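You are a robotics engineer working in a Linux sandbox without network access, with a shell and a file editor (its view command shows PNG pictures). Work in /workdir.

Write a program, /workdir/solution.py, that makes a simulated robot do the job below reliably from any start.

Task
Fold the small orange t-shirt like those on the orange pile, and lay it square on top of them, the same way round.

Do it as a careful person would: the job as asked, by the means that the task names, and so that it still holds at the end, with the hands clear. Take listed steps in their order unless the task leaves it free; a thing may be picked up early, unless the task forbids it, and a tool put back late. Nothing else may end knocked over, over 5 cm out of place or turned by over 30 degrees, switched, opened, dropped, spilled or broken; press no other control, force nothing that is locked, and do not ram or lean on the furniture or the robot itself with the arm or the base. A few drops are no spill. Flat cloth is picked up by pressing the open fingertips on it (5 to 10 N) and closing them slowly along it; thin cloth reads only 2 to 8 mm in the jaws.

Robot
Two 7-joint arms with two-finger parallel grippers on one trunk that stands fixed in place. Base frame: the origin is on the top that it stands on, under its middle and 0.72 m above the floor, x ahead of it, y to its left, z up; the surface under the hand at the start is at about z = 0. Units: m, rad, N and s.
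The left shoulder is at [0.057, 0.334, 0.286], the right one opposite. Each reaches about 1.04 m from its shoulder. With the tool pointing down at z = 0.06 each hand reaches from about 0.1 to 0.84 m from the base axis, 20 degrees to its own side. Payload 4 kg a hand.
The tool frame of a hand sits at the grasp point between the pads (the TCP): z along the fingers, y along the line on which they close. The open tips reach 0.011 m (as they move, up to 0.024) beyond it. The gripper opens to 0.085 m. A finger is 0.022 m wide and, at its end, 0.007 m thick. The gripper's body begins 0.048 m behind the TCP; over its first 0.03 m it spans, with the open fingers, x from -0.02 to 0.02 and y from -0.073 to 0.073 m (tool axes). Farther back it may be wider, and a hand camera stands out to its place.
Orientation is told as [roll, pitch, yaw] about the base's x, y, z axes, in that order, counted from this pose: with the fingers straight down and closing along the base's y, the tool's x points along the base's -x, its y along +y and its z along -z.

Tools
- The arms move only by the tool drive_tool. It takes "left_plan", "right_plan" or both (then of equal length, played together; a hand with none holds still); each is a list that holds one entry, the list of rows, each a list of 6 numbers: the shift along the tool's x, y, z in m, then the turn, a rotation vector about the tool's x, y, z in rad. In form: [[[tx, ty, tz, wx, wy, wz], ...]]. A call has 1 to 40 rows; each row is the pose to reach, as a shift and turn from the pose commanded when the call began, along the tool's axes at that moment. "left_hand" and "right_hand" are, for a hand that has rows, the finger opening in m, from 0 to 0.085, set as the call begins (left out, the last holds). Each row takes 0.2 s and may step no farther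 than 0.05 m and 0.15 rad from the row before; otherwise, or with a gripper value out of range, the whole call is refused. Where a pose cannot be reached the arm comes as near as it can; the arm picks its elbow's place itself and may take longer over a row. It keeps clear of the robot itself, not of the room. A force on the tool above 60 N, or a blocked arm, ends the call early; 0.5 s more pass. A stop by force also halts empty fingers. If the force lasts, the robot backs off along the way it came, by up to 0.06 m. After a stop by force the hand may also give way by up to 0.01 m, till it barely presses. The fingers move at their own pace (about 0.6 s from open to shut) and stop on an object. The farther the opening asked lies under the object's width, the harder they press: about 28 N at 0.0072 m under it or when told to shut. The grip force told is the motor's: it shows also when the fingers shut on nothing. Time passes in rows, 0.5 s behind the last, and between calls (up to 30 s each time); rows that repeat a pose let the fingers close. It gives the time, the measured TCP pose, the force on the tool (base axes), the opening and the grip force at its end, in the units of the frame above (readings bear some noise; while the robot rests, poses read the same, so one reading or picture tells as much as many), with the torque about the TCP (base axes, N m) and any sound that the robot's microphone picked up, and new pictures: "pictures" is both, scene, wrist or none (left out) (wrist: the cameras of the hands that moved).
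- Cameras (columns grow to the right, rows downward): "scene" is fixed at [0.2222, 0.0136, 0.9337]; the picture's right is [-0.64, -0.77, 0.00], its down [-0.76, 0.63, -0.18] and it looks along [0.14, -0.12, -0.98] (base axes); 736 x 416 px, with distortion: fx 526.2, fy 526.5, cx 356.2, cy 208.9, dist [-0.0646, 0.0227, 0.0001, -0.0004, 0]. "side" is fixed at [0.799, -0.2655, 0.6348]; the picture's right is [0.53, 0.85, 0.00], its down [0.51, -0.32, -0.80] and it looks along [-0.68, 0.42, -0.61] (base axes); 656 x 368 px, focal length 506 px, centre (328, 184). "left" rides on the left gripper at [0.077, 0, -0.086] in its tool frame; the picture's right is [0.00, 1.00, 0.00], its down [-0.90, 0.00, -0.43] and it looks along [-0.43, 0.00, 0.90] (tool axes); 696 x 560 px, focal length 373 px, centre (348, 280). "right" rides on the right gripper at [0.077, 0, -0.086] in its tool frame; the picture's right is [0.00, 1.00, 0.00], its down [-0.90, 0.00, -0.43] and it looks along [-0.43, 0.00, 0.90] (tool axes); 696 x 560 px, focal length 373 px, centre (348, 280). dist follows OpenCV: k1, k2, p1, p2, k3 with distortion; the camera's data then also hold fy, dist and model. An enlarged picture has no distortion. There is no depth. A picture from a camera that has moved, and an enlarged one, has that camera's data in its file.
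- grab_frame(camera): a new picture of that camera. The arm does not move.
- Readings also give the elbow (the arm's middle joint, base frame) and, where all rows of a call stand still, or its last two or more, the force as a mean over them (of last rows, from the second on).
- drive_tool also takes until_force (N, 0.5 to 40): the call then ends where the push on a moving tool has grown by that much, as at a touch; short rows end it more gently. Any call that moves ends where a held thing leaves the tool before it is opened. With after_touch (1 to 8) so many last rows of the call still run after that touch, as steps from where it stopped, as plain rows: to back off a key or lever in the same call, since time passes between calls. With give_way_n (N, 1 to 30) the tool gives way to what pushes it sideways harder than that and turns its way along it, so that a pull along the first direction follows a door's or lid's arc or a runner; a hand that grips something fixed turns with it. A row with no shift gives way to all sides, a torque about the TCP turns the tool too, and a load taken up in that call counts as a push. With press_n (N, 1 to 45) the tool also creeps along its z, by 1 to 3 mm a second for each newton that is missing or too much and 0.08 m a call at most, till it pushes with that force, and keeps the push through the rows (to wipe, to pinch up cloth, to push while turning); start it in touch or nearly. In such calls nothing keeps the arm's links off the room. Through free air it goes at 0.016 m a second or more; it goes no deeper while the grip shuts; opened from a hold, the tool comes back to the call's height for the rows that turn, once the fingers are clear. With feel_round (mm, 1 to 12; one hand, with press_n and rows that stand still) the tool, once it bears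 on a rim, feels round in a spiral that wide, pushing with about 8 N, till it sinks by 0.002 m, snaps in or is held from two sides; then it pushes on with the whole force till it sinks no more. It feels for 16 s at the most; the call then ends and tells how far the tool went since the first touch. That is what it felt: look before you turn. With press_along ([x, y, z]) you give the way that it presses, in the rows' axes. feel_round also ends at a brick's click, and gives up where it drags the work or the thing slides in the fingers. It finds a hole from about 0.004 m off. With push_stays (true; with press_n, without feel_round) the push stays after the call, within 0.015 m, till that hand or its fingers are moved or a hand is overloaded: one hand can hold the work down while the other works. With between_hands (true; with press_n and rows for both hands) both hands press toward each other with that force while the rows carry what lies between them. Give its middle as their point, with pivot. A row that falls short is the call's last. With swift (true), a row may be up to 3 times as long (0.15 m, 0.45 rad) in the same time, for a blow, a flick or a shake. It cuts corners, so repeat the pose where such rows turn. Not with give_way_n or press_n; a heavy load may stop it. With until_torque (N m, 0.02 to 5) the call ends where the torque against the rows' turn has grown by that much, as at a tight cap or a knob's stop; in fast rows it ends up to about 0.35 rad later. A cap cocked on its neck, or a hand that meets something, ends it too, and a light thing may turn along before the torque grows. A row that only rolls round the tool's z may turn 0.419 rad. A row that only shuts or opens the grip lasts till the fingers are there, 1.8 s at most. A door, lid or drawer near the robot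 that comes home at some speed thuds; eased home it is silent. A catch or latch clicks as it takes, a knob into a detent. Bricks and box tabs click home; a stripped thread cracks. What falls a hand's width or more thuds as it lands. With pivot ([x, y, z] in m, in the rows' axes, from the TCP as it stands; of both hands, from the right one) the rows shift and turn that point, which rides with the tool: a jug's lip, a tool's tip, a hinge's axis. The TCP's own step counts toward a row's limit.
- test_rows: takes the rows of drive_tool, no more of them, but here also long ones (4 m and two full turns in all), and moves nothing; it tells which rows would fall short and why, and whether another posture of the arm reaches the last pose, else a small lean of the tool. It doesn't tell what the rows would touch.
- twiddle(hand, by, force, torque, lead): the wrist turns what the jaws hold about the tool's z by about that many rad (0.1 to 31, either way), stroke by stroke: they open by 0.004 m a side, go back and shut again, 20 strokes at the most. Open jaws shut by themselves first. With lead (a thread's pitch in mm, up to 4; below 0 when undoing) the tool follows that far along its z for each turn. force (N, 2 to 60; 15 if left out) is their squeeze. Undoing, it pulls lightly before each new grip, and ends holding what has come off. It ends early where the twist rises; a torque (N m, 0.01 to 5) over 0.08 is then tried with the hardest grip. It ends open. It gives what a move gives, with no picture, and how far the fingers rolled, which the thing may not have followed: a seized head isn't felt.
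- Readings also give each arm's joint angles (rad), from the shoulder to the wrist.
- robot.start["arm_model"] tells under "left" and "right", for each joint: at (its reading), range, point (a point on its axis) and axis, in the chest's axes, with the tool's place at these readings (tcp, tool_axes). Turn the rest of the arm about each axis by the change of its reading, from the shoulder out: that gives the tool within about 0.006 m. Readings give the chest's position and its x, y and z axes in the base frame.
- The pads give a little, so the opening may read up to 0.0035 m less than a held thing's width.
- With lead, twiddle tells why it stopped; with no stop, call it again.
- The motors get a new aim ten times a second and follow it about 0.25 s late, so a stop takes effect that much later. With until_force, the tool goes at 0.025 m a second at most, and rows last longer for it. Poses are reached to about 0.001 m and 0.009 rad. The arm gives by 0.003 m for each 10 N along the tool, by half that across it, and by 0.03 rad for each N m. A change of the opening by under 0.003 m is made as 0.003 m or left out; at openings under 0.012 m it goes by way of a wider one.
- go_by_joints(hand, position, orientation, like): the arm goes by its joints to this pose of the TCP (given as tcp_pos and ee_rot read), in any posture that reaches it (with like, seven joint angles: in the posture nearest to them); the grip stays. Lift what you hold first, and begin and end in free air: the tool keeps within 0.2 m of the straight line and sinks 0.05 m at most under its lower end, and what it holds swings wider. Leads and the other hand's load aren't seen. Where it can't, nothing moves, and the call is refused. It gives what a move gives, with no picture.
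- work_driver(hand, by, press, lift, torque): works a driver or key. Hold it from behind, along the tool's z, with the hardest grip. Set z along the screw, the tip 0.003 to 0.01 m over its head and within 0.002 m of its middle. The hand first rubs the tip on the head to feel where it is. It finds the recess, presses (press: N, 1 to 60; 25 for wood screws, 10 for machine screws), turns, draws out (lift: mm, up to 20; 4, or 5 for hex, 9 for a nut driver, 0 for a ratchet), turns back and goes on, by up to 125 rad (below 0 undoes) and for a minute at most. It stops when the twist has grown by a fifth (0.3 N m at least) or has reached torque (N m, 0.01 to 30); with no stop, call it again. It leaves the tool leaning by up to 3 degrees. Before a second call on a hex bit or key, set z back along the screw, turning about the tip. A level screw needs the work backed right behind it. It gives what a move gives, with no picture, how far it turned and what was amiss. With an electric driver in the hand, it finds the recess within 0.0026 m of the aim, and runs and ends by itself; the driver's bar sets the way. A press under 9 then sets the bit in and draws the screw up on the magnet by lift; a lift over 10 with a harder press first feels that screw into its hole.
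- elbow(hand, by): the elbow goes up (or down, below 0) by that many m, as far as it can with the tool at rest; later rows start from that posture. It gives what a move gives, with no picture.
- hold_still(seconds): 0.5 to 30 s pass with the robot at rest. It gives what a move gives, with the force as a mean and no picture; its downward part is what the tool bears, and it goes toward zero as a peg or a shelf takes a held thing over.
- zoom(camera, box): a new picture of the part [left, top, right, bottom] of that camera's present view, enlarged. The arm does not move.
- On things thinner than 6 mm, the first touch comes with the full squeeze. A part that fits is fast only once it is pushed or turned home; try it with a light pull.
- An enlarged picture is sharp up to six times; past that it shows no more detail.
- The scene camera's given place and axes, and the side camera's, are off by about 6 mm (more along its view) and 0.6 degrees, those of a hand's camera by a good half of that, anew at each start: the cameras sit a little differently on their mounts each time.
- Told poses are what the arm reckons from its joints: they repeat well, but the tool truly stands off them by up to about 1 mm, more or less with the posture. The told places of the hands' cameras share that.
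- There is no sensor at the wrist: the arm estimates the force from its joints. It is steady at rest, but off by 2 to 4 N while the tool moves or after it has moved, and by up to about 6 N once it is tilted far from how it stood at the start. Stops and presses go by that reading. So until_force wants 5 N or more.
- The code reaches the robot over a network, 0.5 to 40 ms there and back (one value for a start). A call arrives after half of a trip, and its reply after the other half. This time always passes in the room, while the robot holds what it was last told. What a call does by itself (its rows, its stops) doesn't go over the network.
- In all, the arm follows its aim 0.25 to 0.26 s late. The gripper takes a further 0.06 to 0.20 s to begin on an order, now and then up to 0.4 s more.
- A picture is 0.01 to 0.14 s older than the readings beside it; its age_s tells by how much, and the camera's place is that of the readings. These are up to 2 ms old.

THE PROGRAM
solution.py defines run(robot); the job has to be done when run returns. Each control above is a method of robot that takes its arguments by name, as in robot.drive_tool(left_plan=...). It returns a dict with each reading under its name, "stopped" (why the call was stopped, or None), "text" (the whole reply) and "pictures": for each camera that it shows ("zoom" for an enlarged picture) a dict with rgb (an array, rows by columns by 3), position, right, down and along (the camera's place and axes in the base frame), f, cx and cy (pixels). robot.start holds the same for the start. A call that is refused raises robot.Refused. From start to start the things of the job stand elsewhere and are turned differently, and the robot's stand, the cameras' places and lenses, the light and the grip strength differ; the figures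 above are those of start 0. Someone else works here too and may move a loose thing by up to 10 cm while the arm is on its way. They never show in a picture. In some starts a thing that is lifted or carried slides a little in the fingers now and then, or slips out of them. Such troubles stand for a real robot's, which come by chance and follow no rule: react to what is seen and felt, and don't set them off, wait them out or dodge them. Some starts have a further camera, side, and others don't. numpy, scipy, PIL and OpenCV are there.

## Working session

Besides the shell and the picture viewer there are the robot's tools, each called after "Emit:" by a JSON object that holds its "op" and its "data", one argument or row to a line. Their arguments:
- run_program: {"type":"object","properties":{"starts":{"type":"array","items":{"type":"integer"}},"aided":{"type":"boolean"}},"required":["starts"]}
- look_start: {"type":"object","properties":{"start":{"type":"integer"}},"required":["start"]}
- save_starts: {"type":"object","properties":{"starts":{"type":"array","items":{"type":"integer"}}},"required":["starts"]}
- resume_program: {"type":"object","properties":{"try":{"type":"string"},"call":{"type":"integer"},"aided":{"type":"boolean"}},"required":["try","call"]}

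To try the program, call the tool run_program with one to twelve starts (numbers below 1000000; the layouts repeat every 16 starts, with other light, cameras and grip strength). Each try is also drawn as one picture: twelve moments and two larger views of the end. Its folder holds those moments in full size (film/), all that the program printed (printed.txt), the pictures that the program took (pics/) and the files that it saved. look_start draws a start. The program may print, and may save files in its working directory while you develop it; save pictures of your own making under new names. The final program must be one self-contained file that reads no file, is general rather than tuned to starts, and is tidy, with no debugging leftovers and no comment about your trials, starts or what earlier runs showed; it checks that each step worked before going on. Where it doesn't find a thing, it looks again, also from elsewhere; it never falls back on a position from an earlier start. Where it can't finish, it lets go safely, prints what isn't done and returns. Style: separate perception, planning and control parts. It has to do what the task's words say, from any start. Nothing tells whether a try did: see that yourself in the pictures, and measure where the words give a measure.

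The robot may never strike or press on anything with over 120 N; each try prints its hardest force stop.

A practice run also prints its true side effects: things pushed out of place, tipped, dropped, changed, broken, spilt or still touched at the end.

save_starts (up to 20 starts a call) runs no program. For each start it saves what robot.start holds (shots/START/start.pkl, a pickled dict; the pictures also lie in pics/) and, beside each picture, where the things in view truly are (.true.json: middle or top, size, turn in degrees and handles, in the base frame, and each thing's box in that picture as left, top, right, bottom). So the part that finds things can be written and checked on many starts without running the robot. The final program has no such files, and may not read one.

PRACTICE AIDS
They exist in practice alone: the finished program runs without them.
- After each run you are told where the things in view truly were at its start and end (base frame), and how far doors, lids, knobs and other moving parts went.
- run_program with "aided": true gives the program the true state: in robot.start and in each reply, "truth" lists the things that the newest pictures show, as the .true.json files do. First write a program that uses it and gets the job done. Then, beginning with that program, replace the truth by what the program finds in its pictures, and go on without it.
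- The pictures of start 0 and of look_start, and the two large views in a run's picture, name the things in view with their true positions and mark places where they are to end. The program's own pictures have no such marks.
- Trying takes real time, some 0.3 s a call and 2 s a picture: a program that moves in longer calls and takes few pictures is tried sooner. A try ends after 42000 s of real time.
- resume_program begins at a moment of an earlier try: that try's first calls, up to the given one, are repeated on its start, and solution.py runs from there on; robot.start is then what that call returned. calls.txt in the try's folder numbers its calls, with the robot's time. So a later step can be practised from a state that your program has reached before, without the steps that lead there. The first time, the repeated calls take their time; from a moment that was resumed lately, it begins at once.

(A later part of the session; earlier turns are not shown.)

```bash
cd /workdir/dev; cat s3_arm.py
```

```text
# =========================================================================== planning: the arms

HAND_BALLS = (((0, 0, -0.24), 0.05), ((0, 0, -0.17), 0.05), ((0, 0, -0.11), 0.048), ((0, 0.035, -0.06), 0.032),
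              ((0, -0.035, -0.06), 0.032), ((0, 0, 0), 0.022), ((0.077, 0, -0.095), 0.035),
              ((0.06, 0.025, -0.16), 0.035), ((0.06, -0.025, -0.16), 0.035))
POST_BALLS = [((0, 0, 0.02), 0.055), ((0.035, 0, 0.075), 0.045), ((-0.03, 0, 0.075), 0.05)] + [
    ((-0.25 * z, 0, z), 0.035) for z in np.arange(0.12, 0.9, 0.05)]


class Arm:
    """Kinematics of one arm, for many postures at once."""

    def __init__(self, start, hand):
        model = start["arm_model"][hand]
        chest, axes = np.array(start["chest position"]), np.array(start["chest axes"])
        self.zero, self.limits = np.array(model["at"]), np.array(model["range"])
        self.points = np.array(model["point"]) @ axes + chest
        self.axes = np.array([unit(a) for a in np.array(model["axis"]) @ axes])
        self.tcp = np.array(model["tcp"]) @ axes + chest
        self.tool = (np.array(model["tool_axes"]) @ axes).T
        self.cross = np.array([np.cross(np.eye(3), a) for a in self.axes])
        self.shoulder = self.points[1]
        self.side = np.sign(self.shoulder[1])

    def forward(self, q):
        """TCP, tool axes, joint points and joint axes."""
        turn, shift = np.broadcast_to(np.eye(3), (len(q), 3, 3)), np.zeros((len(q), 3))
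        points, axes = [], []
        for i in range(7):
            point = turn @ self.points[i] + shift
            points.append(point)
            axes.append(turn @ self.axes[i])
            d = (q[:, i] - self.zero[i])[:, None, None]
            turn = turn @ (np.eye(3) + np.sin(d) * self.cross[i] + (1 - np.cos(d)) * (self.cross[i] @ self.cross[i]))
            shift = point - turn @ self.points[i]
        return turn @ self.tcp + shift, turn @ self.tool, np.stack(points, 1), np.stack(axes, 1)

    def solve(self, q, tcp, tool, rounds):
        """Least joint steps toward a pose, within the limits; gives the postures and their misses."""
        low, high = self.limits[:, 0] + 0.02, self.limits[:, 1] - 0.02
        for k in range(rounds + 1):
            place, now, points, axes = self.forward(q)
            error = np.hstack([tcp - place, Rotation.from_matrix(tool @ now.transpose(0, 2, 1)).as_rotvec()])
            miss = norm(error[:, :3]) + 0.2 * norm(error[:, 3:])
            if k == rounds:
                return q, miss
            jacobian = np.concatenate([np.cross(axes, place[:, None] - points), axes], 2)
            for _ in range(2):
                square = jacobian.transpose(0, 2, 1) @ jacobian + 1e-4 * np.eye(6)
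                step = (jacobian @ np.linalg.solve(square, error[..., None]))[..., 0]
                stuck = ((q <= low) & (step < 0)) | ((q >= high) & (step > 0))
                if not stuck.any():
                    break
                jacobian = jacobian * ~stuck[..., None]
            step /= np.maximum(1, np.abs(step).max(1, keepdims=True) / 0.6)
            q = np.clip(q + step, low, high)

    def postures(self, way):
        """Different elbow-up postures that reach a pose."""
        tcp, tool = tool_poses([way])
        bearing = -self.side * angle_of(tcp[0] - self.shoulder)
        seeds = np.array([[bearing + 1.2 * swing, 0.5, swing, 1.7, -0.4 * swing, 1.1, roll]
                          for swing in (-1.7, -1.2, -0.8, -0.4, 0.0, 0.5, 1.0) for roll in (-2.2, 0.0, 2.2)])
        seeds[:, 0] = wrap(seeds[:, 0])
        q, miss = self.solve(np.clip(seeds, *self.limits.T), tcp, tool, 16)
        q = q[miss < 0.002]
        return q[np.unique(np.round(q / 0.3), axis=0, return_index=True)[1]]

    def follow(self, q, rows):
        """Postures along the rows (posture, row, joint) and a cost that grows near the limits."""
        track, worst = [], np.zeros(len(q))
        for tcp, tool in zip(*tool_poses(rows)):
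            new, miss = self.solve(q, tcp, tool, 2)
            worst = np.maximum(worst, miss + 0.02 * excess(np.abs(new - q).max(1), 0.45))
            track.append(new)
            q = new
        track = np.stack(track, 1)
        room = np.minimum(track - self.limits[:, 0], self.limits[:, 1] - track).min(1)
        return track, 13 * (excess(0.3, room) ** 2).sum(1) + 1000 * excess(worst, 0.002)

    def leans(self, tip, leans):
        """A rough cost of reaching a point with each of these leans, and points along the arm (lean, point, 3)."""
        upper, fore = norm(self.points[3] - self.shoulder), norm(self.points[5] - self.points[3])
        angle = norm(leans)[:, None]
        fingers = np.hstack([leans * np.sinc(angle / np.pi), -np.cos(angle)])
        wrist = tip - (norm(self.tcp - self.points[5]) + TIP) * fingers
        reach = norm(wrist - self.shoulder)[:, None]
        out = (wrist - self.shoulder) / reach
        up = [0.0, 0.0, 1.0] - out[:, 2:] * out
        along = np.minimum(upper, (upper ** 2 + reach ** 2 - fore ** 2) / (2 * reach))
        elbow = self.shoulder + along * out + np.sqrt(excess(upper ** 2, along ** 2)) * up / norm(up)[:, None]
        bend = np.arccos(np.clip(((wrist - elbow) * fingers).sum(1) / norm(wrist - elbow), -1, 1))
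        strain = (excess(reach[:, 0], 0.69) + excess(0.275, reach[:, 0]) + 0.3 * excess(bend, 1.75)
                  + excess(0.08, norm((wrist - self.shoulder)[:, :2])))
        points = [tip - 0.12 * fingers, tip - 0.22 * fingers] + [wrist + s * (elbow - wrist) for s in (0, 0.3, 0.6, 1)]
        return 60 * strain + 2 * angle[:, 0] + 2 * angle[:, 0] ** 2, np.stack(points, 1)

    def body(self, q):
        """Balls that cover the arm and its hand: centres (..., ball, 3) and radii."""
        tcp, tool, points, _ = self.forward(q.reshape(-1, 7))
        shoulder, elbow, wrist = points[:, 1], points[:, 3], points[:, 5]
        balls = [(shoulder + s * (elbow - shoulder), 0.055) for s in (0.3, 0.55, 0.8, 1.0)]
        balls += [(elbow + s * (wrist - elbow), 0.052) for s in (0.25, 0.5, 0.75, 1.0)]
        balls += [(tcp + tool @ np.array(offset), radius) for offset, radius in HAND_BALLS]
        centres = np.stack([b[0] for b in balls], 1)
        return centres.reshape(q.shape[:-1] + centres.shape[1:]), np.array([b[1] for b in balls])


HOVER = 0.15         # the height from which a hand comes down on cloth
APART = 0.26         # how far apart the hands are where each can move by its joints
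OPEN, LOOSE = 0.085, 0.024       # the fingers' opening for looking and for letting go
EASY, SNUG, TIGHT = 10.0, 13.0, 16.0     # limits for the cost of a plan
# How cloth is pinched at an edge: the opening, how far inside the edge its middle lies, the tilt that brings the outer
# finger down beside a thick edge, and the least that the jaws must then hold.
Grip = namedtuple("Grip", "bite inset tilt least")
THIN, THICK = Grip(0.032, 0.008, 0.0, 0.001), Grip(0.04, 0.013, 0.1, 0.0036)
THING_HEIGHT = 0.05  # how high the other things on the table are taken to be
LOW_BALLS = np.array([(0, 0.024, 0, 0.016), (0, -0.024, 0, 0.016), (0, 0.035, -0.06, 0.028), (0, -0.035, -0.06, 0.028),
                      (0.077, 0, -0.095, 0.03)])
LEANS = disc(1.05, 0.06)
GAZE = unit([-0.19, 0.0, 0.98])      # the middle of what a hand's camera sees past the fingers, in tool axes
EYE, EYE_AXES = np.array([0.077, 0.0, -0.086]), np.array([[0.0, 1.0, 0.0], [-0.9, 0.0, -0.43], [-0.43, 0.0, 0.9]])


def least_gap(centres, radii, other_centres, other_radii):
    """The least gap between two sets of balls at each moment."""
    return (norm(centres[..., :, None, :] - other_centres[..., None, :, :])
            - radii[:, None] - other_radii).min((-1, -2))


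def crowding(gap):
    return (excess(0.025, gap) / 0.012) ** 2 + 1500 * excess(-0.003, gap)


# Routes by hand from a pinch to a release, with their cost and, if any, a function for the cost of later steps.
Candidate = namedtuple("Candidate", "cost routes sequel", defaults=[None])


class Plan:
    """Routes for the hands, and the postures in which to begin them. Each route runs: clear of the other hand,
    over the spot, pinch, ..., release, off the cloth, up, clear of the other hand."""

    def __init__(self, cost, routes, postures):
        self.cost, self.postures, self.grip = cost, postures, THIN
        self.approach, self.over, self.pinch, self.release = (
            {hand: route[k] for hand, route in routes.items()} for k in (0, 1, 2, -4))
        self.carry = {hand: route[3:-3] for hand, route in routes.items()}
        self.retreat = {hand: route[-3:] for hand, route in routes.items()}


class Planner:
    """Finds postures and leans with which the arms can follow routes and keep clear of the robot."""

    def __init__(self, start, table):
        self.table = table
        self.arms = {hand: Arm(start, hand) for hand in HANDS}
        self.barred = {hand: [] for hand in HANDS}       # postures to which an arm has found no way
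        fixed = POST_BALLS + [(at_height(arm.shoulder, z), 0.055) for arm in self.arms.values()
                              for z in (0.03, 0.09, 0.15, 0.21, 0.27)]
        self.fixed = np.array([ball[0] for ball in fixed], float), np.array([ball[1] for ball in fixed])

    def balls(self, joints, openings):
        """Balls that cover all of the robot that can get into a picture."""
        parts = [self.fixed]
        for hand, arm in self.arms.items():
            centres, radii = arm.body(joints[hand])
            tcp, tool = arm.forward(joints[hand][None])[:2]
            fingers = np.array([(0, side * (openings[hand] / 2 + out), z, radius) for side in (-1, 1) for out, z, radius
                                in ((0.004, 0.008, 0.016), (0.006, -0.006, 0.017), (0.008, -0.022, 0.02))])
            solid = radii > 0.025
            parts += [(centres[solid], radii[solid]), (tcp[0] + fingers[:, :3] @ tool[0].T, fingers[:, 3])]
        return np.vstack([part[0] for part in parts]), np.concatenate([part[1] for part in parts])

    def beside_robot(self, points):
        """How far points of the table lie from the robot's fixed parts."""
        low = self.fixed[0][:, 2] < 0.3
        return (norm(points[..., None, :2] - self.fixed[0][low, :2]) - self.fixed[1][low]).min(-1)

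    def strain(self, hand, points):
        """A rough cost of pinching cloth at these points."""
        away = norm(points - self.arms[hand].shoulder[:2])
        return ((excess(0.26, away) / 0.05) ** 2 + (excess(away, 0.68) / 0.07) ** 2
                + (excess(0.135, norm(points - [0.03, 0.0])) / 0.02) ** 2 + (excess(0.0, points[..., 0]) / 0.05) ** 2)

    def pair_strain(self, left, right):
        crossed = excess(right[..., 1] - left[..., 1], 0) / (0.3 * norm(left - right))
        return self.strain("left", left) + self.strain("right", right) + crossed ** 2

    def posture_cost(self, hand, track):
        """Cost of the arm's nearness to the robot's fixed parts, the table and barred postures; and its balls."""
        centres, radii = self.arms[hand].body(track)
        gap = least_gap(centres[..., 2:, :], radii[2:], *self.fixed).min(1)
        low = excess(0.45, centres[..., 3, 2].min(1)) + excess(0.18, centres[..., 7, 2].min(1))
        barred = sum(np.abs(track[:, 0] - posture).max(1) < 0.35 for posture in self.barred[hand][-4:])
        return crowding(gap) + 10 * low + 8 * barred, centres, radii

    def clutter(self, rows):
        """Cost of the hand's nearness to other things and to the table's edge, where it is down at the table."""
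        rows = [way for way in rows if way.tip[2] < 0.028]
        if not rows:
            return 0.0
        tcp, tool = tool_poses(rows)
        centres = tcp[:, None] + LOW_BALLS[:, :3] @ tool.transpose(0, 2, 1)
        gap = np.maximum(centres[..., 2] - THING_HEIGHT, self.table.clearance(centres[..., :2])) - LOW_BALLS[:, 3]
        room = self.table.room(np.array([way.tip[:2] for way in rows]))
        short = np.array([excess(0.005, gap.min()), excess(0.022, room.min())])
        return ((short / 0.004) ** 2 + 1500 * excess(short, 0.009)).sum()

    def options(self, hand, rows, now, limit):
        """The best few ways to follow rows, with the hand either way round: (cost, flip, posture, balls)."""
        arm, found = self.arms[hand], []
        for flip in (0.0, np.pi):
            flipped = [way.but(yaw=way.yaw + flip) for way in rows]
            clutter = self.clutter(flipped)
            postures = arm.postures(flipped[0]) if clutter < limit else []
            if len(postures):
                track, cost = arm.follow(postures, flipped)
                extra, centres, radii = self.posture_cost(hand, track[:, ::2])
                cost += extra + clutter + 0.05 * np.abs(postures - now).max(1)
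                found += [(cost[i], flip, postures[i], (centres[i], radii)) for i in np.argsort(cost)[:6]]
        return [option for option in found if option[0] < limit]

    def shortlist(self, hand, way, pinching=False):
        """The leans that best bring a pose into reach, their rough costs, and points along the arm for each.
        For a pinch, both fingers stay level."""
        leans = np.outer(np.arange(-10, 11) * 0.06, heading(way.yaw)) if pinching else LEANS
        cost, points = self.arms[hand].leans(way.tip, leans)
        few = np.argsort(cost)[:70]
        return leans[few], cost[few] + crowding(least_gap(points[few], np.full(6, 0.05), *self.fixed)), points[few]

    def leaning(self, ways, pinching=False, margin=0.015):
        """Poses for one or both hands with the least leans that bring them into reach and keep the arms apart."""
        shortlists = [self.shortlist(hand, way, pinching) for hand, way in ways.items()]
        if len(ways) == 1 or norm(ways["left"].tip - ways["right"].tip) > 0.45:
            picks = [np.argmin(cost) for _, cost, _ in shortlists]
        else:
            (_, cost_a, points_a), (_, cost_b, points_b) = shortlists
            gap = least_gap(points_a[:, None], np.full(6, 0.055), points_b[None], np.full(6, 0.055))
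            picks = np.unravel_index(np.argmin(cost_a[:, None] + cost_b + crowding(gap - margin)), gap.shape)
        return {hand: way.but(lean=leans[pick] + pinching * way.lean)
                for (hand, way), (leans, _, _), pick in zip(ways.items(), shortlists, picks)}

    def parting(self, hand, way, other):
        """Poses to which a hand can draw away from the other one, each with a rough cost."""
        away = angle_of(way.tip - other.tip)
        moves = [np.zeros(2)] + [far * heading(away + turn) for far in (0.08, 0.16) for turn in (-0.8, 0.0, 0.8)]
        ways = [way.but(xy=way.tip[:2] + move) for move in moves]
        return [(self.shortlist(hand, way)[1].min() + 20 * excess(0.08, self.beside_robot(way.tip)) + 10 * move @ move, way)
                for way, move in zip(ways, moves)]

    def rising(self, ways):
        """The poses over the hands' places: straight above them, and from there clear of each other."""
        above = {hand: way.but(z=HOVER + excess(way.tip[2], 0.03)) for hand, way in ways.items()}
        if len(ways) == 1 or norm(ways["left"].tip - ways["right"].tip) > APART:
            return [above, above]
        pairs = itertools.product(*(self.parting(hand, way, above[OTHER[hand]]) for hand, way in above.items()))
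        pair = min(pairs, key=lambda pair: pair[0][0] + pair[1][0] + 60 * excess(APART, norm(pair[0][1].tip - pair[1][1].tip)))
        return [above, self.leaning({hand: way for hand, (_, way) in zip(above, pair)})]

    def plan(self, routes, joints, limit, margin=0.015):
        """The plan for these routes, or None. If the arms crowd each other, they are leant farther apart."""
        stations = [self.leaning(dict(zip(routes, ways)), k == 0, margin) for k, ways in enumerate(zip(*routes.values()))]
        stations = self.rising(stations[0])[::-1] + stations + self.rising(stations[-1])
        leant = {hand: [station[hand] for station in stations] for hand in routes}
        rows, choices = in_rows({hand: route[:1] + route for hand, route in leant.items()}), []
        tips = [np.array([way.tip for way in ways]) for ways in rows.values()]
        snag = (excess(0.035, self.beside_robot(np.linspace(tips[0], tips[-1], 7)).min()) / 0.025) ** 2
        for hand in HANDS:
            if hand in rows:
                choices.append(self.options(hand, rows[hand], joints[hand], limit))
            else:
                posture = self.parked(hand, joints)[1]
                choices.append([(0.0, 0.0, posture, self.arms[hand].body(posture))])
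            if not choices[-1]:
                return None
        cost, pair = min(((a[0] + b[0] + crowding(least_gap(*a[3], *b[3]).min()), (a, b))
                          for a, b in itertools.product(*choices)), key=lambda choice: choice[0])
        chosen = dict(zip(HANDS, pair))
        cost += snag + sum(2 * norm(route[2].lean) for route in leant.values())
        turned = {hand: [way.but(yaw=way.yaw + chosen[hand][1]) for way in route] for hand, route in leant.items()}
        plans = [Plan(cost, turned, {hand: chosen[hand][2] for hand in HANDS})] * int(cost < limit)
        if len(routes) == 2 and margin < 0.09 and -0.04 < least_gap(*pair[0][3], *pair[1][3]).min() < 0.008:
            plans += filter(None, [self.plan(routes, joints, limit, margin + 0.04)])
        return min(plans, key=lambda plan: plan.cost, default=None)

    def best(self, candidates, joints, limit):
        """The best plan among candidates, or None if none costs less than the limit."""
        best, found = None, 0
        for candidate in sorted(candidates, key=lambda candidate: candidate.cost)[:50]:
            if best and (candidate.cost + 0.4 > best.cost or found > 9):
                break
            plan = self.plan(candidate.routes, joints, limit)
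            if plan:
                found += 1
                plan.cost += candidate.cost
                if candidate.sequel and (best is None or plan.cost < best.cost):
                    plan.cost += candidate.sequel()
                best = plan if best is None or plan.cost < best.cost else best
        return best

    def nearest(self, hand, way, now):
        """The best posture for one pose: (cost, posture)."""
        arm = self.arms[hand]
        postures = arm.postures(way)
        if not len(postures):
            return np.inf, now
        cost = (arm.follow(postures, [way])[1] + self.posture_cost(hand, postures[:, None])[0]
                + 0.1 * np.abs(postures - now).max(1) + 0.02 * np.abs(postures - now).sum(1))
        return cost.min(), postures[np.argmin(cost)]

    def parked(self, hand, joints):
        """A pose out of the other hand's way, and its posture."""
        arm = self.arms[hand]
        spot = arm.shoulder[:2] + [0.29, 0.12 * arm.side]
        tcp, tool = arm.forward(joints[hand][None])[:2]
        now = Way.of_tool(tcp[0], tool[0])
        if norm(now.tip - at_height(spot, 0.28)) < 0.03:
            return now, joints[hand]
        ways = [Way(spot, 0.28, now.yaw + turn) for turn in (0.0, -1.2, 1.2)]
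        costs, postures = zip(*[self.nearest(hand, way, joints[hand]) for way in ways])
        return ways[np.argmin(costs)], postures[np.argmin(costs)]

    def viewpoint(self, wanted, height, joints, not_from=()):
        """The hand that can best look at these points of the table, and goals (pose, posture) for both hands."""
        spot, found = (wanted.min(0) + wanted.max(0)) / 2, []
        rest = {hand: self.parked(hand, joints) for hand in HANDS}
        for hand, yaw in itertools.product(HANDS, np.arange(8) * np.pi / 4):
            way = Way(spot, height, yaw)
            for _ in range(8):
                way = self.leaning({hand: way})[hand]
                (tcp,), (tool,) = tool_poses([way])
                eye, gaze = tcp + tool @ EYE, tool @ GAZE
                miss = spot - (eye - gaze * eye[2] / min(gaze[2], -0.3))[:2]
                way = way.but(xy=way.tip[:2] + 0.5 * miss)
            cost, posture = self.nearest(hand, way, joints[hand])
            goals = {**rest, hand: (way, posture)}
            postures = {name: goal[1] for name, goal in goals.items()}
            rays = at_height(wanted, 0.0) - eye
            x, y, z = EYE_AXES @ tool.T @ rays.T
            lost = (np.abs(x) > 0.88 * z) | (y < -0.72 * z) | (y > 0.7 * z) | behind_balls(
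                eye, rays / norm(rays)[:, None], *self.balls(postures, dict.fromkeys(HANDS, OPEN)))
            gap = least_gap(*self.arms["left"].body(postures["left"]), *self.arms["right"].body(postures["right"]))
            cost += 15 * lost.mean() + 4 * (norm(eye[:2] - spot) / eye[2]) ** 2 + crowding(gap)
            found.append((cost + sum(20 * excess(0.15, norm(eye - used)) for used in not_from), hand, goals))
        return min(found, key=lambda choice: choice[0])[1:]

    def sequence(self, goals, joints):
        """Moves (hand, pose, posture) that bring both arms to their goals and keep them clear of each other."""
        aside = {hand: self.parked(hand, joints) for hand in HANDS}
        found = []
        for parked in ((), HANDS[:1], HANDS[1:], HANDS, HANDS[::-1]):
            for order in (HANDS, HANDS[::-1]):
                moves = [(hand, *aside[hand]) for hand in parked] + [(hand, *goals[hand]) for hand in order]
                now, gap = dict(joints), 0.02
                for hand, _, posture in moves:
                    track = now[hand] + np.linspace(0, 1, 20)[2:, None] * (posture - now[hand])
                    other = self.arms[OTHER[hand]].body(now[OTHER[hand]])
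                    gap = min(gap, least_gap(*self.arms[hand].body(track), *other).min())
                    now[hand] = posture
                found.append((0.003 * len(parked) - gap, moves))
        return min(found, key=lambda choice: choice[0])[1]
```

```bash
cd /workdir/dev; cat s4_plan.py; cat wrap.py; cat c1.py; cat ed.py
```

```text
# =========================================================================== planning: laying the shirt out

BODY = np.vstack([RIM[::5], [p for p in disc(0.35, 0.04) + [0, LENGTH / 2] if FLAT.distance(p) < -0.015]])
# The way down on which hanging cloth stays taut: the way still to go and the height, as shares of its length,
# and the share of the drag still to come.
DESCENT = ((1.0, 1.04, 1.0), (0.83, 0.94, 0.88), (0.65, 0.81, 0.7), (0.42, 0.63, 0.42), (0.13, 0.31, 0.18),
           (0.02, 0.09, 0.06), (0.0, 0.0, 0.0))
SHOULDERS = np.array([[-0.14, 0.052], [0.14, 0.052]])
LET_GO = 0.012       # the fingertips' height over the cloth's bed when they open


class Hold:
    """Where to pinch the shirt, and the room that it takes when laid from there. `ends` and `cover` are given in
    the frame of the lay, whose y runs from the hands to the cloth's tail. `pattern` is that frame on the pattern,
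    where that is known; `final` tells that the shirt should come to lie flat on its face; `outward` is the direction
    of the corner that a single hand takes; `seat` is the height at which the spots lie."""

    def __init__(self, kind, spots, span, cover, drop, drag, pattern=None, final=False, cost=0.0, outward=None, seat=0.0):
        self.kind, self.spots, self.cover, self.drop, self.drag = kind, np.array(spots), cover, drop, drag
        self.pattern, self.final, self.cost, self.outward, self.seat = pattern, final, cost, outward, seat
        self.ends = np.array([[-span / 2, 0], [span / 2, 0]])[:len(spots)]

    @classmethod
    def by_pattern(cls, kind, spots, points, final):
        if left_of(points[1] - points[0]) @ (FLAT.middle - points[0]) < 0:
            spots, points = spots[::-1], points[::-1]
        frame = Frame(points.mean(0), angle_of(points[1] - points[0]))
        cover, span = frame.local(BODY), max(norm(spots[1] - spots[0]), norm(points[1] - points[0]))
        drooping = excess(SHOULDERS[1, 0], np.abs(points[:, 0])).sum()
        return cls(kind, spots, span, cover, cover[:, 1].max(), 0.05, frame, final, 60 * drooping)

    @classmethod
    def by_tip(cls, spot, outward, seat=0.0):
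        return cls("tip", [spot], 0.0, trapezium(0.1, 0.26, 0.47), 0.5, 0.15, outward=outward, seat=seat)

    @classmethod
    def by_ends(cls, spots):
        span = norm(spots[1] - spots[0])
        drop = np.interp(span, (0.34, 0.46), (0.42, 0.33))
        return cls("ends", spots, span, trapezium(span + 0.06, 0.25, drop - 0.02), drop, 0.12)


def trapezium(near_width, far_width, length):
    return np.array([(across * np.interp(y, (0, length), (near_width, far_width)), y)
                     for across in np.linspace(-0.5, 0.5, 9) for y in np.linspace(-0.03, length, 11)])


def final_holds(kind, part, face_up):
    """The holds from which the shirt is laid on its face."""
    return [Hold.by_pattern(kind, spots, points * (MIRROR if face_up else 1), True) for spots, points in part.handles]


def passing_holds(kind, part):
    """Holds from which the shirt is laid either side up, to be taken by its shoulders next."""
    return [Hold.by_pattern(kind, spots, points * side, False) for spots, points in part.handles for side in (1, MIRROR)]


def blind_holds(shape, last_ends, hangs):
    """Holds at corners of a shirt whose lie is not understood, best first. It is hung by one corner and laid, which
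    brings another corner to its far end; once both ends are true corners, it is taken by the two. `hangs` tells how
    often in a row it has hung by one corner."""
    tips = [(point - 0.014 * outward, outward, sharp) for point, outward, sharp in shape.tips()]
    held = lambda spot: any(norm(spot - end) < 0.06 for end in last_ends)
    found = []
    for spot, outward, sharp in tips:
        far = norm(spot - (last_ends[0] if hangs else shape.middle))
        found.append((sharp + 0.7 * far - 0.2 * held(spot), [Hold.by_tip(spot, outward)]))
    least_span, least_sharp = (0.43, 0.66) if hangs == 1 else (0.35, 0.62)
    for (a, _, sharp_a), (b, _, sharp_b) in itertools.combinations(tips if hangs else [], 2):
        if norm(a - b) > least_span and min(sharp_a, sharp_b) > least_sharp:
            found.append((sharp_a + sharp_b + 1.5 * norm(a - b), [Hold.by_ends([a, b]), Hold.by_ends([b, a])]))
    return [holds for _, holds in sorted(found, key=lambda choice: -choice[0])]


def taut_descent(drop, drag, comb=0.0):
    """The way down for cloth that hangs this far: (way still to go, height over its bed). The open fingers then go
    on by `comb`, to smooth the pleat that they held."""
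    return [(way * drop + pull * drag, height * drop) for way, height, pull in DESCENT] + [(-comb, 0.0)]


def carry_routes(hands, spots, ends, tail, descent, middle, lines=None, seat=0.0, bed=0.0, lean=(0.0, 0.0)):
    """Routes that lift cloth by these spots till it hangs free, and lay it down with the hands ending at `ends`
    and the cloth behind them in the direction `tail`. `lines` are a single hand's yaw before and after."""
    order = np.array([1 if hand == "left" else -1 for hand in hands]) * (len(hands) - 1)
    if lines is None:
        lines = [wrap(angle_of(order @ pair) - np.pi / 2) + np.pi / 2 for pair in (spots, ends)]
    spans = norm(spots[0] - spots[-1]), norm(ends[0] - ends[-1])
    start, end, drop = spots.mean(0), ends.mean(0), descent[0][1]
    lifted, hung = start + 0.7 * (middle - start), end + tail * descent[0][0]
    stations = [(start, seat, 0.0), (start + 0.25 * (middle - start), seat + 0.35 * drop, 0.0), (lifted, seat + drop, 0.0)]
    count = max(2, int(np.ceil(abs(lines[1] - lines[0]) / 0.5)))
    stations += [(lifted + share * (hung - lifted), drop + max(seat, bed) + 0.04, share)
                 for share in np.arange(1, count + 1) / count]
    stations += [(end + tail * way, bed + LET_GO + height, 1.0) for way, height in descent]
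    routes = {hand: [] for hand in hands}
    for centre, z, share in stations:
        line, span = np.interp(share, (0, 1), lines), np.interp(share, (0, 1), spans)
        for hand, side in zip(hands, order):
            routes[hand].append(Way(centre + side * span / 2 * heading(line), z, line, lean))
    return routes


def free_origins(table):
    origins = MAP[::10, ::10].reshape(-1, 2)
    return origins[table.room(origins) > 0.015].astype(float)


def cramped(table, points):
    """A rough cost of pinching so near to the table's edge or to other things."""
    return (excess(0.035, table.room(points)) ** 2 + excess(0.055, table.clearance(points)) ** 2) / 0.014 ** 2


def hemmed_in(table, points):
    """A milder cost that keeps the hands well away from both where there is room."""
    return 0.5 * excess(0.12, table.room(points)) + 30 * excess(0.085, table.clearance(points))


def overlap(table, points):
    """A rough cost of cloth coming to lie at these points."""
    return np.clip(1 - table.room(points) / 0.03, 0, 2.5) ** 2


def blocked(planner, points):
    """A rough cost of the robot standing where cloth should lie."""
    return (excess(0.005, planner.beside_robot(points).min(0)) / 0.012) ** 2


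def shoulder_cost(planner, spots, joints):
    """What it would cost to lift the shirt by these spots, with the hands either way round."""
    plans = [planner.plan({hand: route[:2] for hand, route in carry_routes(
        hands, spots, spots, np.zeros(2), taut_descent(0.38, 0.0), spots.mean(0)).items()}, joints, EASY)
        for hands in itertools.permutations(HANDS)]
    return sum(0.4 * plan.cost if plan else 5.0 for plan in plans) + 10 * (not any(plans))


def lay_candidates(hold, middle, planner, joints, sites):
    """Places on the table for the shirt, with the routes that lay it there. A final lay goes to one of the sites."""
    table, far = planner.table, hold.cover[hold.cover[:, 1] > 0.8 * hold.drop]
    if hold.final:
        places = [(site.frame.angle + hold.pattern.angle, site.frame.place([hold.pattern.origin]), site.cost) for site in sites]
    else:
        places = [(angle, free_origins(table), 0.0) for angle in np.arange(24) * np.pi / 12]
    found = []
    for angle, origins, cost in places:
        turn = Frame((0, 0), angle)
        placed = lambda points: origins + turn.place(points)[:, None]
        ends, hung = placed(hold.ends), placed(hold.ends + [0, hold.drop + hold.drag])
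        cost = cost + 0.02 * overlap(table, placed(far + [0, hold.drag])).sum(0)
        cost += hold.cost + (cramped(table, ends) + hemmed_in(table, ends)).sum(0)
        if not hold.final:
            cost += 0.1 * overlap(table, placed(hold.cover)).sum(0) + blocked(planner, placed(hold.cover))
        if hold.pattern is None:
            reach = np.minimum(*[planner.strain(hand, placed(far[::3])) for hand in HANDS])
            cost += np.minimum(6, reach + 0.3 * cramped(table, placed(far[::3]))).mean(0)
        elif not hold.final:
            shoulders = placed(hold.pattern.local(SHOULDERS))
            cost += (cramped(table, shoulders).sum(0) + 0.3 * overlap(table, placed(hold.pattern.local(COLLAR_RIM[::8]))).sum(0)
                     + sum(np.minimum(5, planner.pair_strain(*pair)) for pair in (shoulders, shoulders[::-1])))
        for hands in itertools.permutations(HANDS, len(hold.spots)):
            if len(hands) == 1:
                total = cost + sum(weight * planner.strain(hands[0], points[0])
                                   for weight, points in ((1, hold.spots), (1, ends), (0.5, hung)))
                lines = [(angle_of(hold.outward), angle_of(hold.outward) + wrap(angle + spin - angle_of(hold.outward)))
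                         for spin in (np.pi / 2, np.pi)]
            else:
                left, right = hands.index("left"), hands.index("right")
                total = cost + sum(weight * planner.pair_strain(points[left], points[right])
                                   for weight, points in ((1, hold.spots), (1, ends), (0.5, hung)))
                lines = [None]
            i, sequel = np.argmin(total), None
            if hold.pattern is not None and not hold.final:
                sequel = partial(shoulder_cost, planner, shoulders[:, i], joints)
            for line in lines:
                routes = carry_routes(hands, hold.spots, ends[:, i], turn.axes[1], taut_descent(hold.drop, hold.drag),
                                      middle, line, hold.seat)
                spin = routes[hands[0]][-1].yaw - routes[hands[0]][0].yaw
                found.append(Candidate(total[i] + 0.1 * (len(hands) * spin) ** 2, routes, sequel))
    return found


# =========================================================================== planning: folding

SLEEVE, SIDE_HEM = np.array([0.225, 0.103]), np.array([HALF_WIDTH - 0.008, LENGTH - 0.016])
SIDES = np.array([[-1.0, 0.0], [1.0, 0.0]])
# The way over a fold on which the cloth stays taut without being dragged: the distance before the crease and the
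# height, as shares of the flap's length. The fingers open before the last of these.
ARC = ((0.85, 0.22), (0.6, 0.5), (0.15, 0.75), (-0.2, 0.7), (-0.6, 0.36), (-0.88, 0.08), (-1.0, 0.0), (-1.0, 0.3))
CREEP = 0.027        # how much of a flap's length the pinch and the crease take up
LAY_CREEP = 0.012    # how much farther than the fingers the pinched cloth comes to lie
HEM_MARGIN = 0.015   # how far from its sides the strip is taken by the hem
PACKET_MARGIN = 0.03  # and the packet by its fold

Site = namedtuple("Site", "cost frame")


class Folder:
    """Plans the folds that give the shirt the size of those on the pile, and the move onto it. The shirt is folded
    narrower at its hem, which spreads when the packet hangs."""

    def __init__(self, planner, pile, joints):
        self.planner, self.pile, self.joints = planner, pile, joints
        self.creases = pile.box.width / 2 + np.array([0.005, -0.01])      # from the middle, at the sleeve and the hem
        self.width, self.length = self.creases.sum(), pile.box.length + 0.002

    def fold(self, spots, landings, bed):
        """Takes edges up at these spots and over to where they are to land."""
        routes = []
        for spot, landing in zip(spots, landings):
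            half, yaw = (spot - landing) / 2, angle_of(spot - landing) + np.pi / 2
            routes.append([Way(spot, 0.0, yaw)] + [
                Way(landing + half * (1 + way), (bed + LET_GO) * min(1, 1.5 - way) + height * norm(half), yaw, step=0.035)
                for way, height in ARC])
        return self.planner.best([Candidate(0.1 * sum(map(self.planner.strain, hands, spots)), dict(zip(hands, routes)))
                                  for hands in itertools.permutations(HANDS)], self.joints, TIGHT)

    def side(self, frame, points, creases):
        """Folds the side with these points in, along a line that passes them this far from the shirt's middle.
        A sleeve that lies rumpled is longer than it looks; one that lies at the table's edge is taken farther in."""
        points, reach = points.copy(), np.abs(points[:, 0])
        inward = np.outer(np.arange(0.0, excess(reach[0], 0.19) + 0.001, 0.005), [-np.sign(points[0, 0]), 0.0])
        spare = inward[np.argmin(cramped(self.planner.table, frame.place(points[0] + inward)) + 40 * norm(inward))]
        points[0] += spare
        reach[0] = np.interp(reach[0], (0.0, 0.155, 0.18, 0.24), (0.0, 0.155, 0.21, 0.24)) - norm(spare)
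        landings = np.column_stack([np.sign(points[:, 0]) * (2 * creases - reach + CREEP), points[:, 1]])
        return self.fold(frame.place(points), frame.place(landings), 0.003)

    def side_of(self, shape, frame, side, first_crease=None):
        """Folds a side in by its sleeve and its hem corner; the second one at an even distance from the first."""
        points = np.array([sleeve_end(shape, frame, side) - [0.011 * side, 0],
                           frame.local(corner_spot(shape, frame, SIDE_HEM * [side, 1])[0])])
        off = 0.0 if first_crease is None else np.polyval(first_crease, points[:, 1]) - self.creases
        return self.side(frame, points, self.creases - np.clip(0.7 * off, -0.008, 0.008))

    def hem(self, frame, points):
        """Folds the strip's lower half up by these points of its hem."""
        spots = points - [0, THIN.inset]
        landings = spots * [1, -1] + [0, 2 * self.length + CREEP]
        return self.fold(frame.place(spots), frame.place(landings), 0.008)

    def transfer(self, frame, length, points):
        """Takes the packet by these points of its fold, or a little farther apart, and lays it face up on the pile."""
        box, descent, candidates = self.pile.box, taut_descent(length - THICK.inset - 0.007, 0.06, 0.022), []
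        for hands, wider in itertools.product(itertools.permutations(HANDS), (0.0, 0.01)):
            spots = points + SIDES * wider - [0, THICK.inset]
            ends = box.frame.place(spots * MIRROR + [0, (box.length - length) / 2 - LAY_CREEP])
            candidates.append(Candidate(150 * wider, carry_routes(
                hands, frame.place(spots), ends, -box.frame.axes[1], descent,
                frame.place([0, length / 2]), bed=self.pile.top + 0.023, lean=-THICK.tilt * frame.axes[1])))
        plan = self.planner.best(candidates, self.joints, TIGHT)
        if plan:
            plan.grip = THICK
        return plan

    def cost(self, frame, limit=SNUG):
        """What the folds and the move to the pile would cost the arms, for a shirt lying flat in this frame."""
        steps = [partial(self.side, frame, np.array([SLEEVE, SIDE_HEM]) * side, self.creases) for side in (1, MIRROR)]
        steps += [partial(self.hem, frame, SIDES * (self.creases[1] - HEM_MARGIN) + [0, LENGTH]),
                  partial(self.transfer, frame, self.length, SIDES * (self.width / 2 - PACKET_MARGIN) + [0, self.length])]
        cost = 0.0
        for step in steps[::-1]:
            plan = step()
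            if plan is None or plan.cost > limit:
                return np.inf
            cost += plan.cost
        return cost

    def sites(self):
        """The best places at which to lay the shirt flat for folding."""
        table, strain, origins = self.planner.table, self.planner.pair_strain, free_origins(self.planner.table)
        pairs = [np.array([SLEEVE - [0.02, 0], SIDE_HEM]) * side for side in (1, MIRROR)]
        pairs += [SIDES * (self.width / 2 - HEM_MARGIN) + [0, y] for y in (LENGTH, 2 * self.length + CREEP - LENGTH)]
        weights, rough = np.where(np.abs(BODY[:, 0]) > HALF_WIDTH + 0.02, 0.03, 0.12), []
        for angle in np.arange(48) * np.pi / 24:
            placed = lambda points: origins + Frame((0, 0), angle).place(points)[:, None]
            room = weights @ overlap(table, placed(BODY)) + 0.5 * cramped(table, placed(np.vstack(pairs))).sum(0)
            room += blocked(self.planner, placed(np.clip(RIM[::3], -0.2, [0.2, LENGTH])))
            cost = room + 0.3 * sum(np.minimum(strain(a, b), strain(b, a)) for a, b in map(placed, pairs))
            cost += 2 * np.cos(angle) ** 2 + 3 * excess(np.cos(angle - self.pile.box.frame.angle), 0.3)
            for _ in range(3):
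                i = np.argmin(cost)
                rough.append((cost[i], room[i], Frame(origins[i], angle)))
                cost = np.where(norm(origins - origins[i]) < 0.035, np.inf, cost)
        found = []
        for cost, room, frame in sorted(rough, key=lambda place: place[0])[:60]:
            if len(found) > 15 or (len(found) > 5 and cost > min(site.cost for site in found) + 3):
                break
            found += [site for site in [Site(room + self.cost(frame), frame)] if np.isfinite(site.cost)]
        return found


# ---- development logging
import pickle, time, traceback
def _log(kind, **data):
    with open("log.pkl", "ab") as f:
        pickle.dump({"kind": kind, **data}, f)
def _pic(p):
    return {**{k: v for k, v in p.items() if k != "rgb"}, "jpg": cv2.imencode(".jpg", np.ascontiguousarray(p["rgb"][..., ::-1]), [1, 95])[1]}
def _way(w):
    return np.r_[w.tip, w.yaw, w.lean]
class _Robot:
    def __init__(self, robot):
        self.robot, self.start, self.Refused, self.n, self.truth, self.film = robot, robot.start, robot.Refused, 0, robot.start.get("truth"), False
    def __getattr__(self, name):
        def call(**k):
            if self.film and name == "drive_tool" and "pictures" not in k and len((k.get("left_plan") or k["right_plan"])[0]) > 8:
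                k["pictures"] = "both"
            try:
                r = getattr(self.robot, name)(**k)
            except self.Refused as e:
                _log("refused", name=name, text=str(e), args=k)
                raise
            self.n += 1
            self.truth = r.get("truth") or self.truth
            _log("call", name=name, n=self.n, args=k, r={a: b for a, b in r.items() if a not in ("pictures", "text")},
                 pics={c: _pic(p) for c, p in (r.get("pictures") or {}).items()})
            return r
        return call
def run(robot):
    t0 = time.time()
    robot = _Robot(robot)
    _log("start", r={a: b for a, b in robot.start.items() if a not in ("pictures", "text")})
    if not robot.start["pictures"]:
        robot.start = {**robot.start, "pictures": {**robot.grab_frame(camera="scene")["pictures"]}}
    job = Job(robot)
    decide, carry_out, measure, take_off, names = job.next_step, job.hands.carry_out, job.measure_pile, job.take_off_pile, []
    def seen(outline, print_at=None, whole=True):
        _log("seen", n=robot.n, outline=outline, print_at=print_at, whole=whole, truth=robot.truth, angle=job.angle,
             free=np.packbits(job.table.to_rim > 0), t=job.hands.reading["time_s"], clock=time.time() - t0)
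    def spy_step(patch):
        t = time.process_time()
        seen(patch.shape.outline, patch.print_at, patch.whole)
        step = name, plan, detail = decide(patch)
        names.append(detail if name == LAY_OUT else name)
        print("#" + names[-1])
        _log("plan", name=name, short=names[-1], cost=plan.cost, cpu=time.process_time() - t, refused=job.refused, grip=tuple(plan.grip),
             routes={h: np.array([_way(w) for w in [plan.pinch[h]] + plan.carry[h]]) for h in plan.pinch})
        return step
    def spy_take_off(stack):
        seen(job.pile.box.rim())
        _log("plan", name="off", short="off", routes={})
        if not TAKE_OFF:
            raise StopIteration
        take_off(stack)
    def spy_carry(plan):
        robot.film = True
        try:
            carry_out(plan)
        finally:
            robot.film = False
    def spy_pile(spot):
        p = measure(spot)
        _log("pile", n=robot.n, top=p.top, print_at=p.print_at, outline=p.seen.shape.outline, truth=robot.truth,
             box=p.box and (p.box.frame.origin, p.box.frame.angle, p.box.width, p.box.length, p.box.sticks_out))
        return p
    job.next_step, job.hands.carry_out, job.measure_pile, job.take_off_pile = spy_step, spy_carry, spy_pile, spy_take_off
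    import io, contextlib
    out = io.StringIO()
    with contextlib.redirect_stdout(out):
        try:
            configure(job, int(round(robot.start["left_tcp_pos"][0] * 1e4)) + int(round(robot.start["right_tcp_pos"][2] * 1e4)))
            for k in range(CAP):
                late = time.time() - t0 - 60 * MINUTES
                if late > 0 and (job.angle is None or late > 2100) and not job.on_pile:
                    patch = job.find_shirt()
                    seen(patch.shape.outline, patch.print_at, patch.whole)
                    break
                try:
                    if job.step():
                        print("DONE")
                        break
                except (Setback, robot.Refused) as trouble:
                    _log("setback", text=str(trouble), n=robot.n)
                    print("setback:", trouble)
        except StopIteration:
            pass
        except Exception:
            print("EXC", traceback.format_exc()[-400:])
    _log("end", text=out.getvalue())
    lines = [l for l in out.getvalue().splitlines() if l not in (LAY_OUT, FOLD_SIDE, FOLD_HEM, TRANSFER)]
    for a, b in ((FOLD_SIDE, "S"), (FOLD_HEM, "H"), (TRANSFER, "T"), ("#", ""), ("setback: the", "!"), ("take it off the pile", "off"),
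                 ("on the pile: print off by", "p"), (" mm", ""), ("overhang", "o"), ("sticking out", "s"), (" degrees", "")):
        lines = [l.replace(a, b) for l in lines]
    print(" | ".join(lines)[-600:])
CAP, MINUTES, TAKE_OFF = 26, 135, True
def configure(job, key):
    pass
def sub(f,*pairs):
    s=open(f).read()
    for a,b in zip(pairs[::2],pairs[1::2]):
        assert s.count(a)==1,(f,a,s.count(a)); s=s.replace(a,b)
    open(f,'w').write(s)
def swap(f,a,b,new):
    s=open(f).read(); i=s.index(a); j=s.index(b,i+1) if b else len(s); open(f,'w').write(s[:i]+new+s[j:])
```

```bash
cd /workdir/dev; cat rl.py; cat t41.py; cat t34.py; cat op.py; cat show.py; cat t50.py; ls ../runs | tail -30; cat fakerun.py
```

```text
import pickle
def load(d):
    out=[]
    with open(d+'/log.pkl','rb') as f:
        while True:
            try: out.append(pickle.load(f))
            except EOFError: break
    return out
"""t41.py batch: stops and refusals"""
from show import *
for d in sorted(glob.glob(f'../runs/{sys.argv[1]}'),key=lambda d:int(d.split('start')[-1])):
    L=load(d); prev=None; step=-1; name=''
    for e in L:
        if e['kind']=='seen': step+=1
        if e['kind']=='plan': name=e['short']
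        n=d.split('start')[-1]
        if e['kind']=='refused': a=e['args']; print(n,step,name,'REFUSED',e['text'][:150],a.get('hand'),np.round(a.get('position',0),2),np.round(a.get('orientation',0),2),'from',np.round(prev[a['hand']+'_tcp_pos'],2),'other',np.round(prev[OTHER[a['hand']]+'_tcp_pos'],2),'dq',np.round(np.array(a['like'])-prev[a['hand']+'_joint angles'],1))
        if e['kind']=='call':
            r=e['r']
            if r['stopped']: print(n,step,name,e['n'],e['name'],r['stopped'],*[f"{h} {np.round(prev[h+'_tcp_pos'],3)}>{np.round(r[h+'_tcp_pos'],3)} F{np.round(r[h+'_wrist_force'])}" for h in HANDS],[k for k in e['args']])
            prev=r
    print(n,'calls',sum(e['kind']=='call' for e in L),'steps',step+1,'clock %.0f min'%([e for e in L if e['kind']=='seen'][-1]['clock']/60))
"""t34.py dir step: why first_fold refuses"""
from t33 import *
from show import steps
class R: pass
def job_from(d,k):
    S,L=steps(d); s=S[k]; r=R(); r.start={**[e for e in L if e['kind']=='start'][0]['r'],'pictures':{}}; job=Job(r)
    job.table.update(np.where(np.unpackbits(s['free'])[:650*900].reshape(650,900)>0,TABLE,THING))
    e=[e for e in L if e['kind']=='pile' and e['box']][0]; from types import SimpleNamespace as NS
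    job.pile=NS(top=e['top'],print_at=e['print_at'],box=Box(Shape(e['outline']),e['box'][1])); job.find_pile=lambda:None
    job.hands.reading=[e for e in L if e['kind']=='call' and e['n']<=s['n']][-1]['r']; job.angle=s['angle']
    return job,s
if __name__=='__main__':
  for k in map(int,sys.argv[2:]):
    job,s=job_from(sys.argv[1],k); best=job.planner.best
    def spy(c,j,l):
        p=best(c,j,l); print('  plan',p and round(p.cost,1))
        if not p: [why(job.planner,x.routes,j) for x in c]
        return p
    job.planner.best=spy
    sh=Shape(s['outline']); f,m=body_frame(sh,(find_collar(sh),find_hem(sh))); print(k,'misfit %.3f'%m,f and (f.origin.round(2),np.degrees(f.angle).round()))
    if f and m<0.025: [job.folder.side_of(sh,f,k) for k in (1,-1)]; print('cost',job.folder.cost(f))
"""op.py dir step [cams]: the pictures and readings of one step"""
from show import *
d,k=sys.argv[1],int(sys.argv[2]); cams=sys.argv[3].split(',') if len(sys.argv)>3 else None
S,L=steps(d); s=S[k]; ims=[]
for e in s['calls']:
    r=e['r']; 
    if '-q' not in sys.argv: print(e['n'],e['name'][:5],round(r['time_s'],1),r['stopped'] or '',*[f"{h[0]} {np.round(r[h+'_tcp_pos'],3)} w{r[h+'_width']*1000:.1f} F{r[h+'_wrist_force'][2]:.0f}" for h in HANDS])
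    for c,p in e['pics'].items():
        if cams and c not in cams: continue
        im=cv2.imdecode(p['jpg'],1); im=cv2.resize(im,None,fx=400/im.shape[1],fy=400/im.shape[1],interpolation=cv2.INTER_AREA); cv2.putText(im,f"{e['n']} {c}",(3,15),0,.5,(0,255,255),1); ims.append(im)
grid(ims[:20],4,'/workdir/m.png')
"""show.py out dirs...: one row a run, one tile a step (outline on a rectified picture, with the plan)"""
from lib import *
def unpic(p): return {**p,'rgb':cv2.imdecode(p['jpg'],1)[...,::-1]}
def steps(d):
    L=load(d); out=[]; pics=[]
    for e in L:
        if e['kind']=='call':
            for c,p in e['pics'].items():
                if c in HANDS: pics.append(p)
            if out and 'name' in out[-1]: out[-1].setdefault('calls',[]).append(e)
        if e['kind']=='seen': out.append({**e,'pics':pics[-3:]})
        if e['kind']=='plan': out[-1].update(e)
        if e['kind']=='setback' and out: out[-1]['setback']=e['text']
    return out,L
def tile(s,label,res=0.0028,size=(0.64,0.64),plan=True):
    o=s['outline']; c=(o.min(0)+o.max(0))/2
    best=min(s['pics'][::-1],key=lambda p:-np.mean([(u>0)&(u<696)&(v>0)&(v<560) for u,v in [proj(p,at_height(o,0))]])-0.3*(p is s['pics'][-1])*0+0.02*(s['pics'][::-1].index(p) if False else [id(q) for q in s['pics'][::-1]].index(id(p))))
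    im=top(unpic(best),s.get('truth') if plan else None,c,size,res,label=label); H,W=im.shape[:2]
    px=lambda p:np.stack([W/2-(np.asarray(p)[...,1]-c[1])/res,H/2-(np.asarray(p)[...,0]-c[0])/res],-1).astype('i4')
    if plan:
        cv2.polylines(im,[px(o)],True,(255,255,0),1)
        for h,rt in s.get('routes',{}).items():
            col=(0,255,0) if h=='left' else (255,0,255); cv2.polylines(im,[px(rt[:,:2])],False,col,1); cv2.circle(im,tuple(px(rt[0,:2]).tolist()),4,col,-1)
    return im
if __name__=='__main__':
    rows=[]
    for d in sys.argv[1:]:
        S,L=steps(d); n=d.split('start')[-1][-6:]
        rows.append([tile(s,f"{n}.{k} {s.get('short',s.get('name','')).replace('fold ','').replace('the ','').replace('lay it ','')[:8]}{' !' if 'setback' in s else ''}") for k,s in enumerate(S)])
    C=min(8,max(map(len,rows))); ims=[]
    for r in rows: ims+=r+[r[0]*0]*(-len(r)%C)
    grid(ims,C,'/workdir/m.png')
"""t50.py dir step angle,x,y steps: details of the plans at a site"""
from t42 import *
job,s=job_from(sys.argv[1],int(sys.argv[2])); F=job.folder; P=job.planner; J=job.hands.joints; lines=[]
def detail(routes,margin):
    st=[P.leaning(dict(zip(routes,ways)),k==0,margin) for k,ways in enumerate(zip(*routes.values()))]
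    st=P.rising(st[0])[::-1]+st+P.rising(st[-1]); R={h:[s[h] for s in st] for h in routes}; rows=in_rows({h:r[:1]+r for h,r in R.items()}); txt=[]
    for h in HANDS:
        best=(1e9,'')
        for flip in (0,np.pi):
            fl=[w.but(yaw=w.yaw+flip) for w in rows[h]]; q=P.arms[h].postures(fl[0])
            if len(q):
                tr,c=P.arms[h].follow(q,fl); e,cen,rad=P.posture_cost(h,tr); i=np.argmin(c+e); lim=P.arms[h].limits; room=np.minimum(tr[i]-lim[:,0],lim[:,1]-tr[i]); k,j=np.unravel_index(np.argmin(room),room.shape)
                g=least_gap(cen[i,:,2:],rad[2:],*P.fixed)
                best=min(best,(c[i]+e[i]+P.clutter(fl),f"{h[0]} {c[i]:.0f}+{e[i]:.0f}+{P.clutter(fl):.0f} q{j+1}@{k} fix{1000*g.min():.0f}@{g.argmin()}/{len(fl)}"))
        txt.append(best[1])
    ch=[P.options(h,rows[h],J[h],40) for h in HANDS]
    if all(ch):
        c,a,b=min(((a[0]+b[0]+crowding(least_gap(*a[3],*b[3]).min()),a,b) for a,b in itertools.product(*ch)),key=lambda x:x[0])
        D=norm(a[3][0][:,:,None]-b[3][0][:,None])-a[3][1][:,None]-b[3][1]; k,i,j=np.unravel_index(D.argmin(),D.shape); txt.append('cost %.1f gap %.3f@%d balls %d %d'%(c,D.min(),2*k,i,j))
    print('   ',margin,*txt); lines.extend((np.array([w.tip[:2] for w in rows[h]]),(255,0,255)) for h in HANDS)
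a,*o=map(float,sys.argv[3].split(',')); f=Frame(o,np.radians(a))
P.best=lambda c,j,l:[[detail(x.routes,m) for m in (.015,.055)] for x in c] and None
if 'H' in sys.argv[4]: F.hem(f,SIDES*(F.creases[1]-HEM_MARGIN)+[0,LENGTH])
if 'T' in sys.argv[4]: F.transfer(f,F.length,SIDES*(F.width/2-PACKET_MARGIN)+[0,F.length])
im=np.repeat((job.table.to_rim>0)[...,None]*np.uint8(160),3,2); px=lambda p:((np.asarray(p)[...,:2]-MAP_CORNER)/CELL)[...,::-1].astype('i4')
for g in np.arange(-.8,.9,.2): cv2.line(im,*map(tuple,px([[g,-.9],[g,.9]]).tolist()),(0,90,0)); cv2.line(im,*map(tuple,px([[-.4,g],[.9,g]]).tolist()),(0,90,0))
for c,r in zip(*P.fixed):
    if c[2]<.1: cv2.circle(im,tuple(px(c).tolist()),int(r/CELL),(255,0,0),1)
for Q,col in lines[:4]+[(f.place(PATTERN),(0,255,0)),(job.pile.box.rim()[[1,2,3,0]],(0,0,255))]: cv2.polylines(im,[px(Q)],False,col,2)
cv2.imwrite('/workdir/m.png',im[::-1,::-1][100:650,50:850])
012_start2
012_start3
012_start4
012_start5
012_start6
012_start7
013_start0
013_start1
013_start10
013_start11
013_start13
013_start15
013_start2
013_start3
013_start4
013_start5
013_start6
013_start7
014_start32
014_start33
014_start34
014_start36
014_start37
014_start38
014_start40
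014_start41
014_start43
014_start44
014_start46
014_start47
import sys,os; sys.path.insert(0,'/workdir/dev')
import sim
n=int(sys.argv[1]); os.makedirs(f'/tmp/fr{n}',exist_ok=True); os.chdir(f'/tmp/fr{n}')
if os.path.exists('log.pkl'): os.remove('log.pkl')
G={}; exec(compile(open('/workdir/solution.py').read(),'solution','exec'),G)
r=sim.Sim(n); r.single=True
ns=G['Job'].next_step
def spy(self,patch):
    s=ns(self,patch); r.single=s.name=='lay it out'; return s
G['Job'].next_step=spy
G['CREEP']=float(os.environ.get('CREEP',0.0)); G['CAP']=int(sys.argv[2]); G['run'](r); print(n,r.t,r.warn[:4])
```

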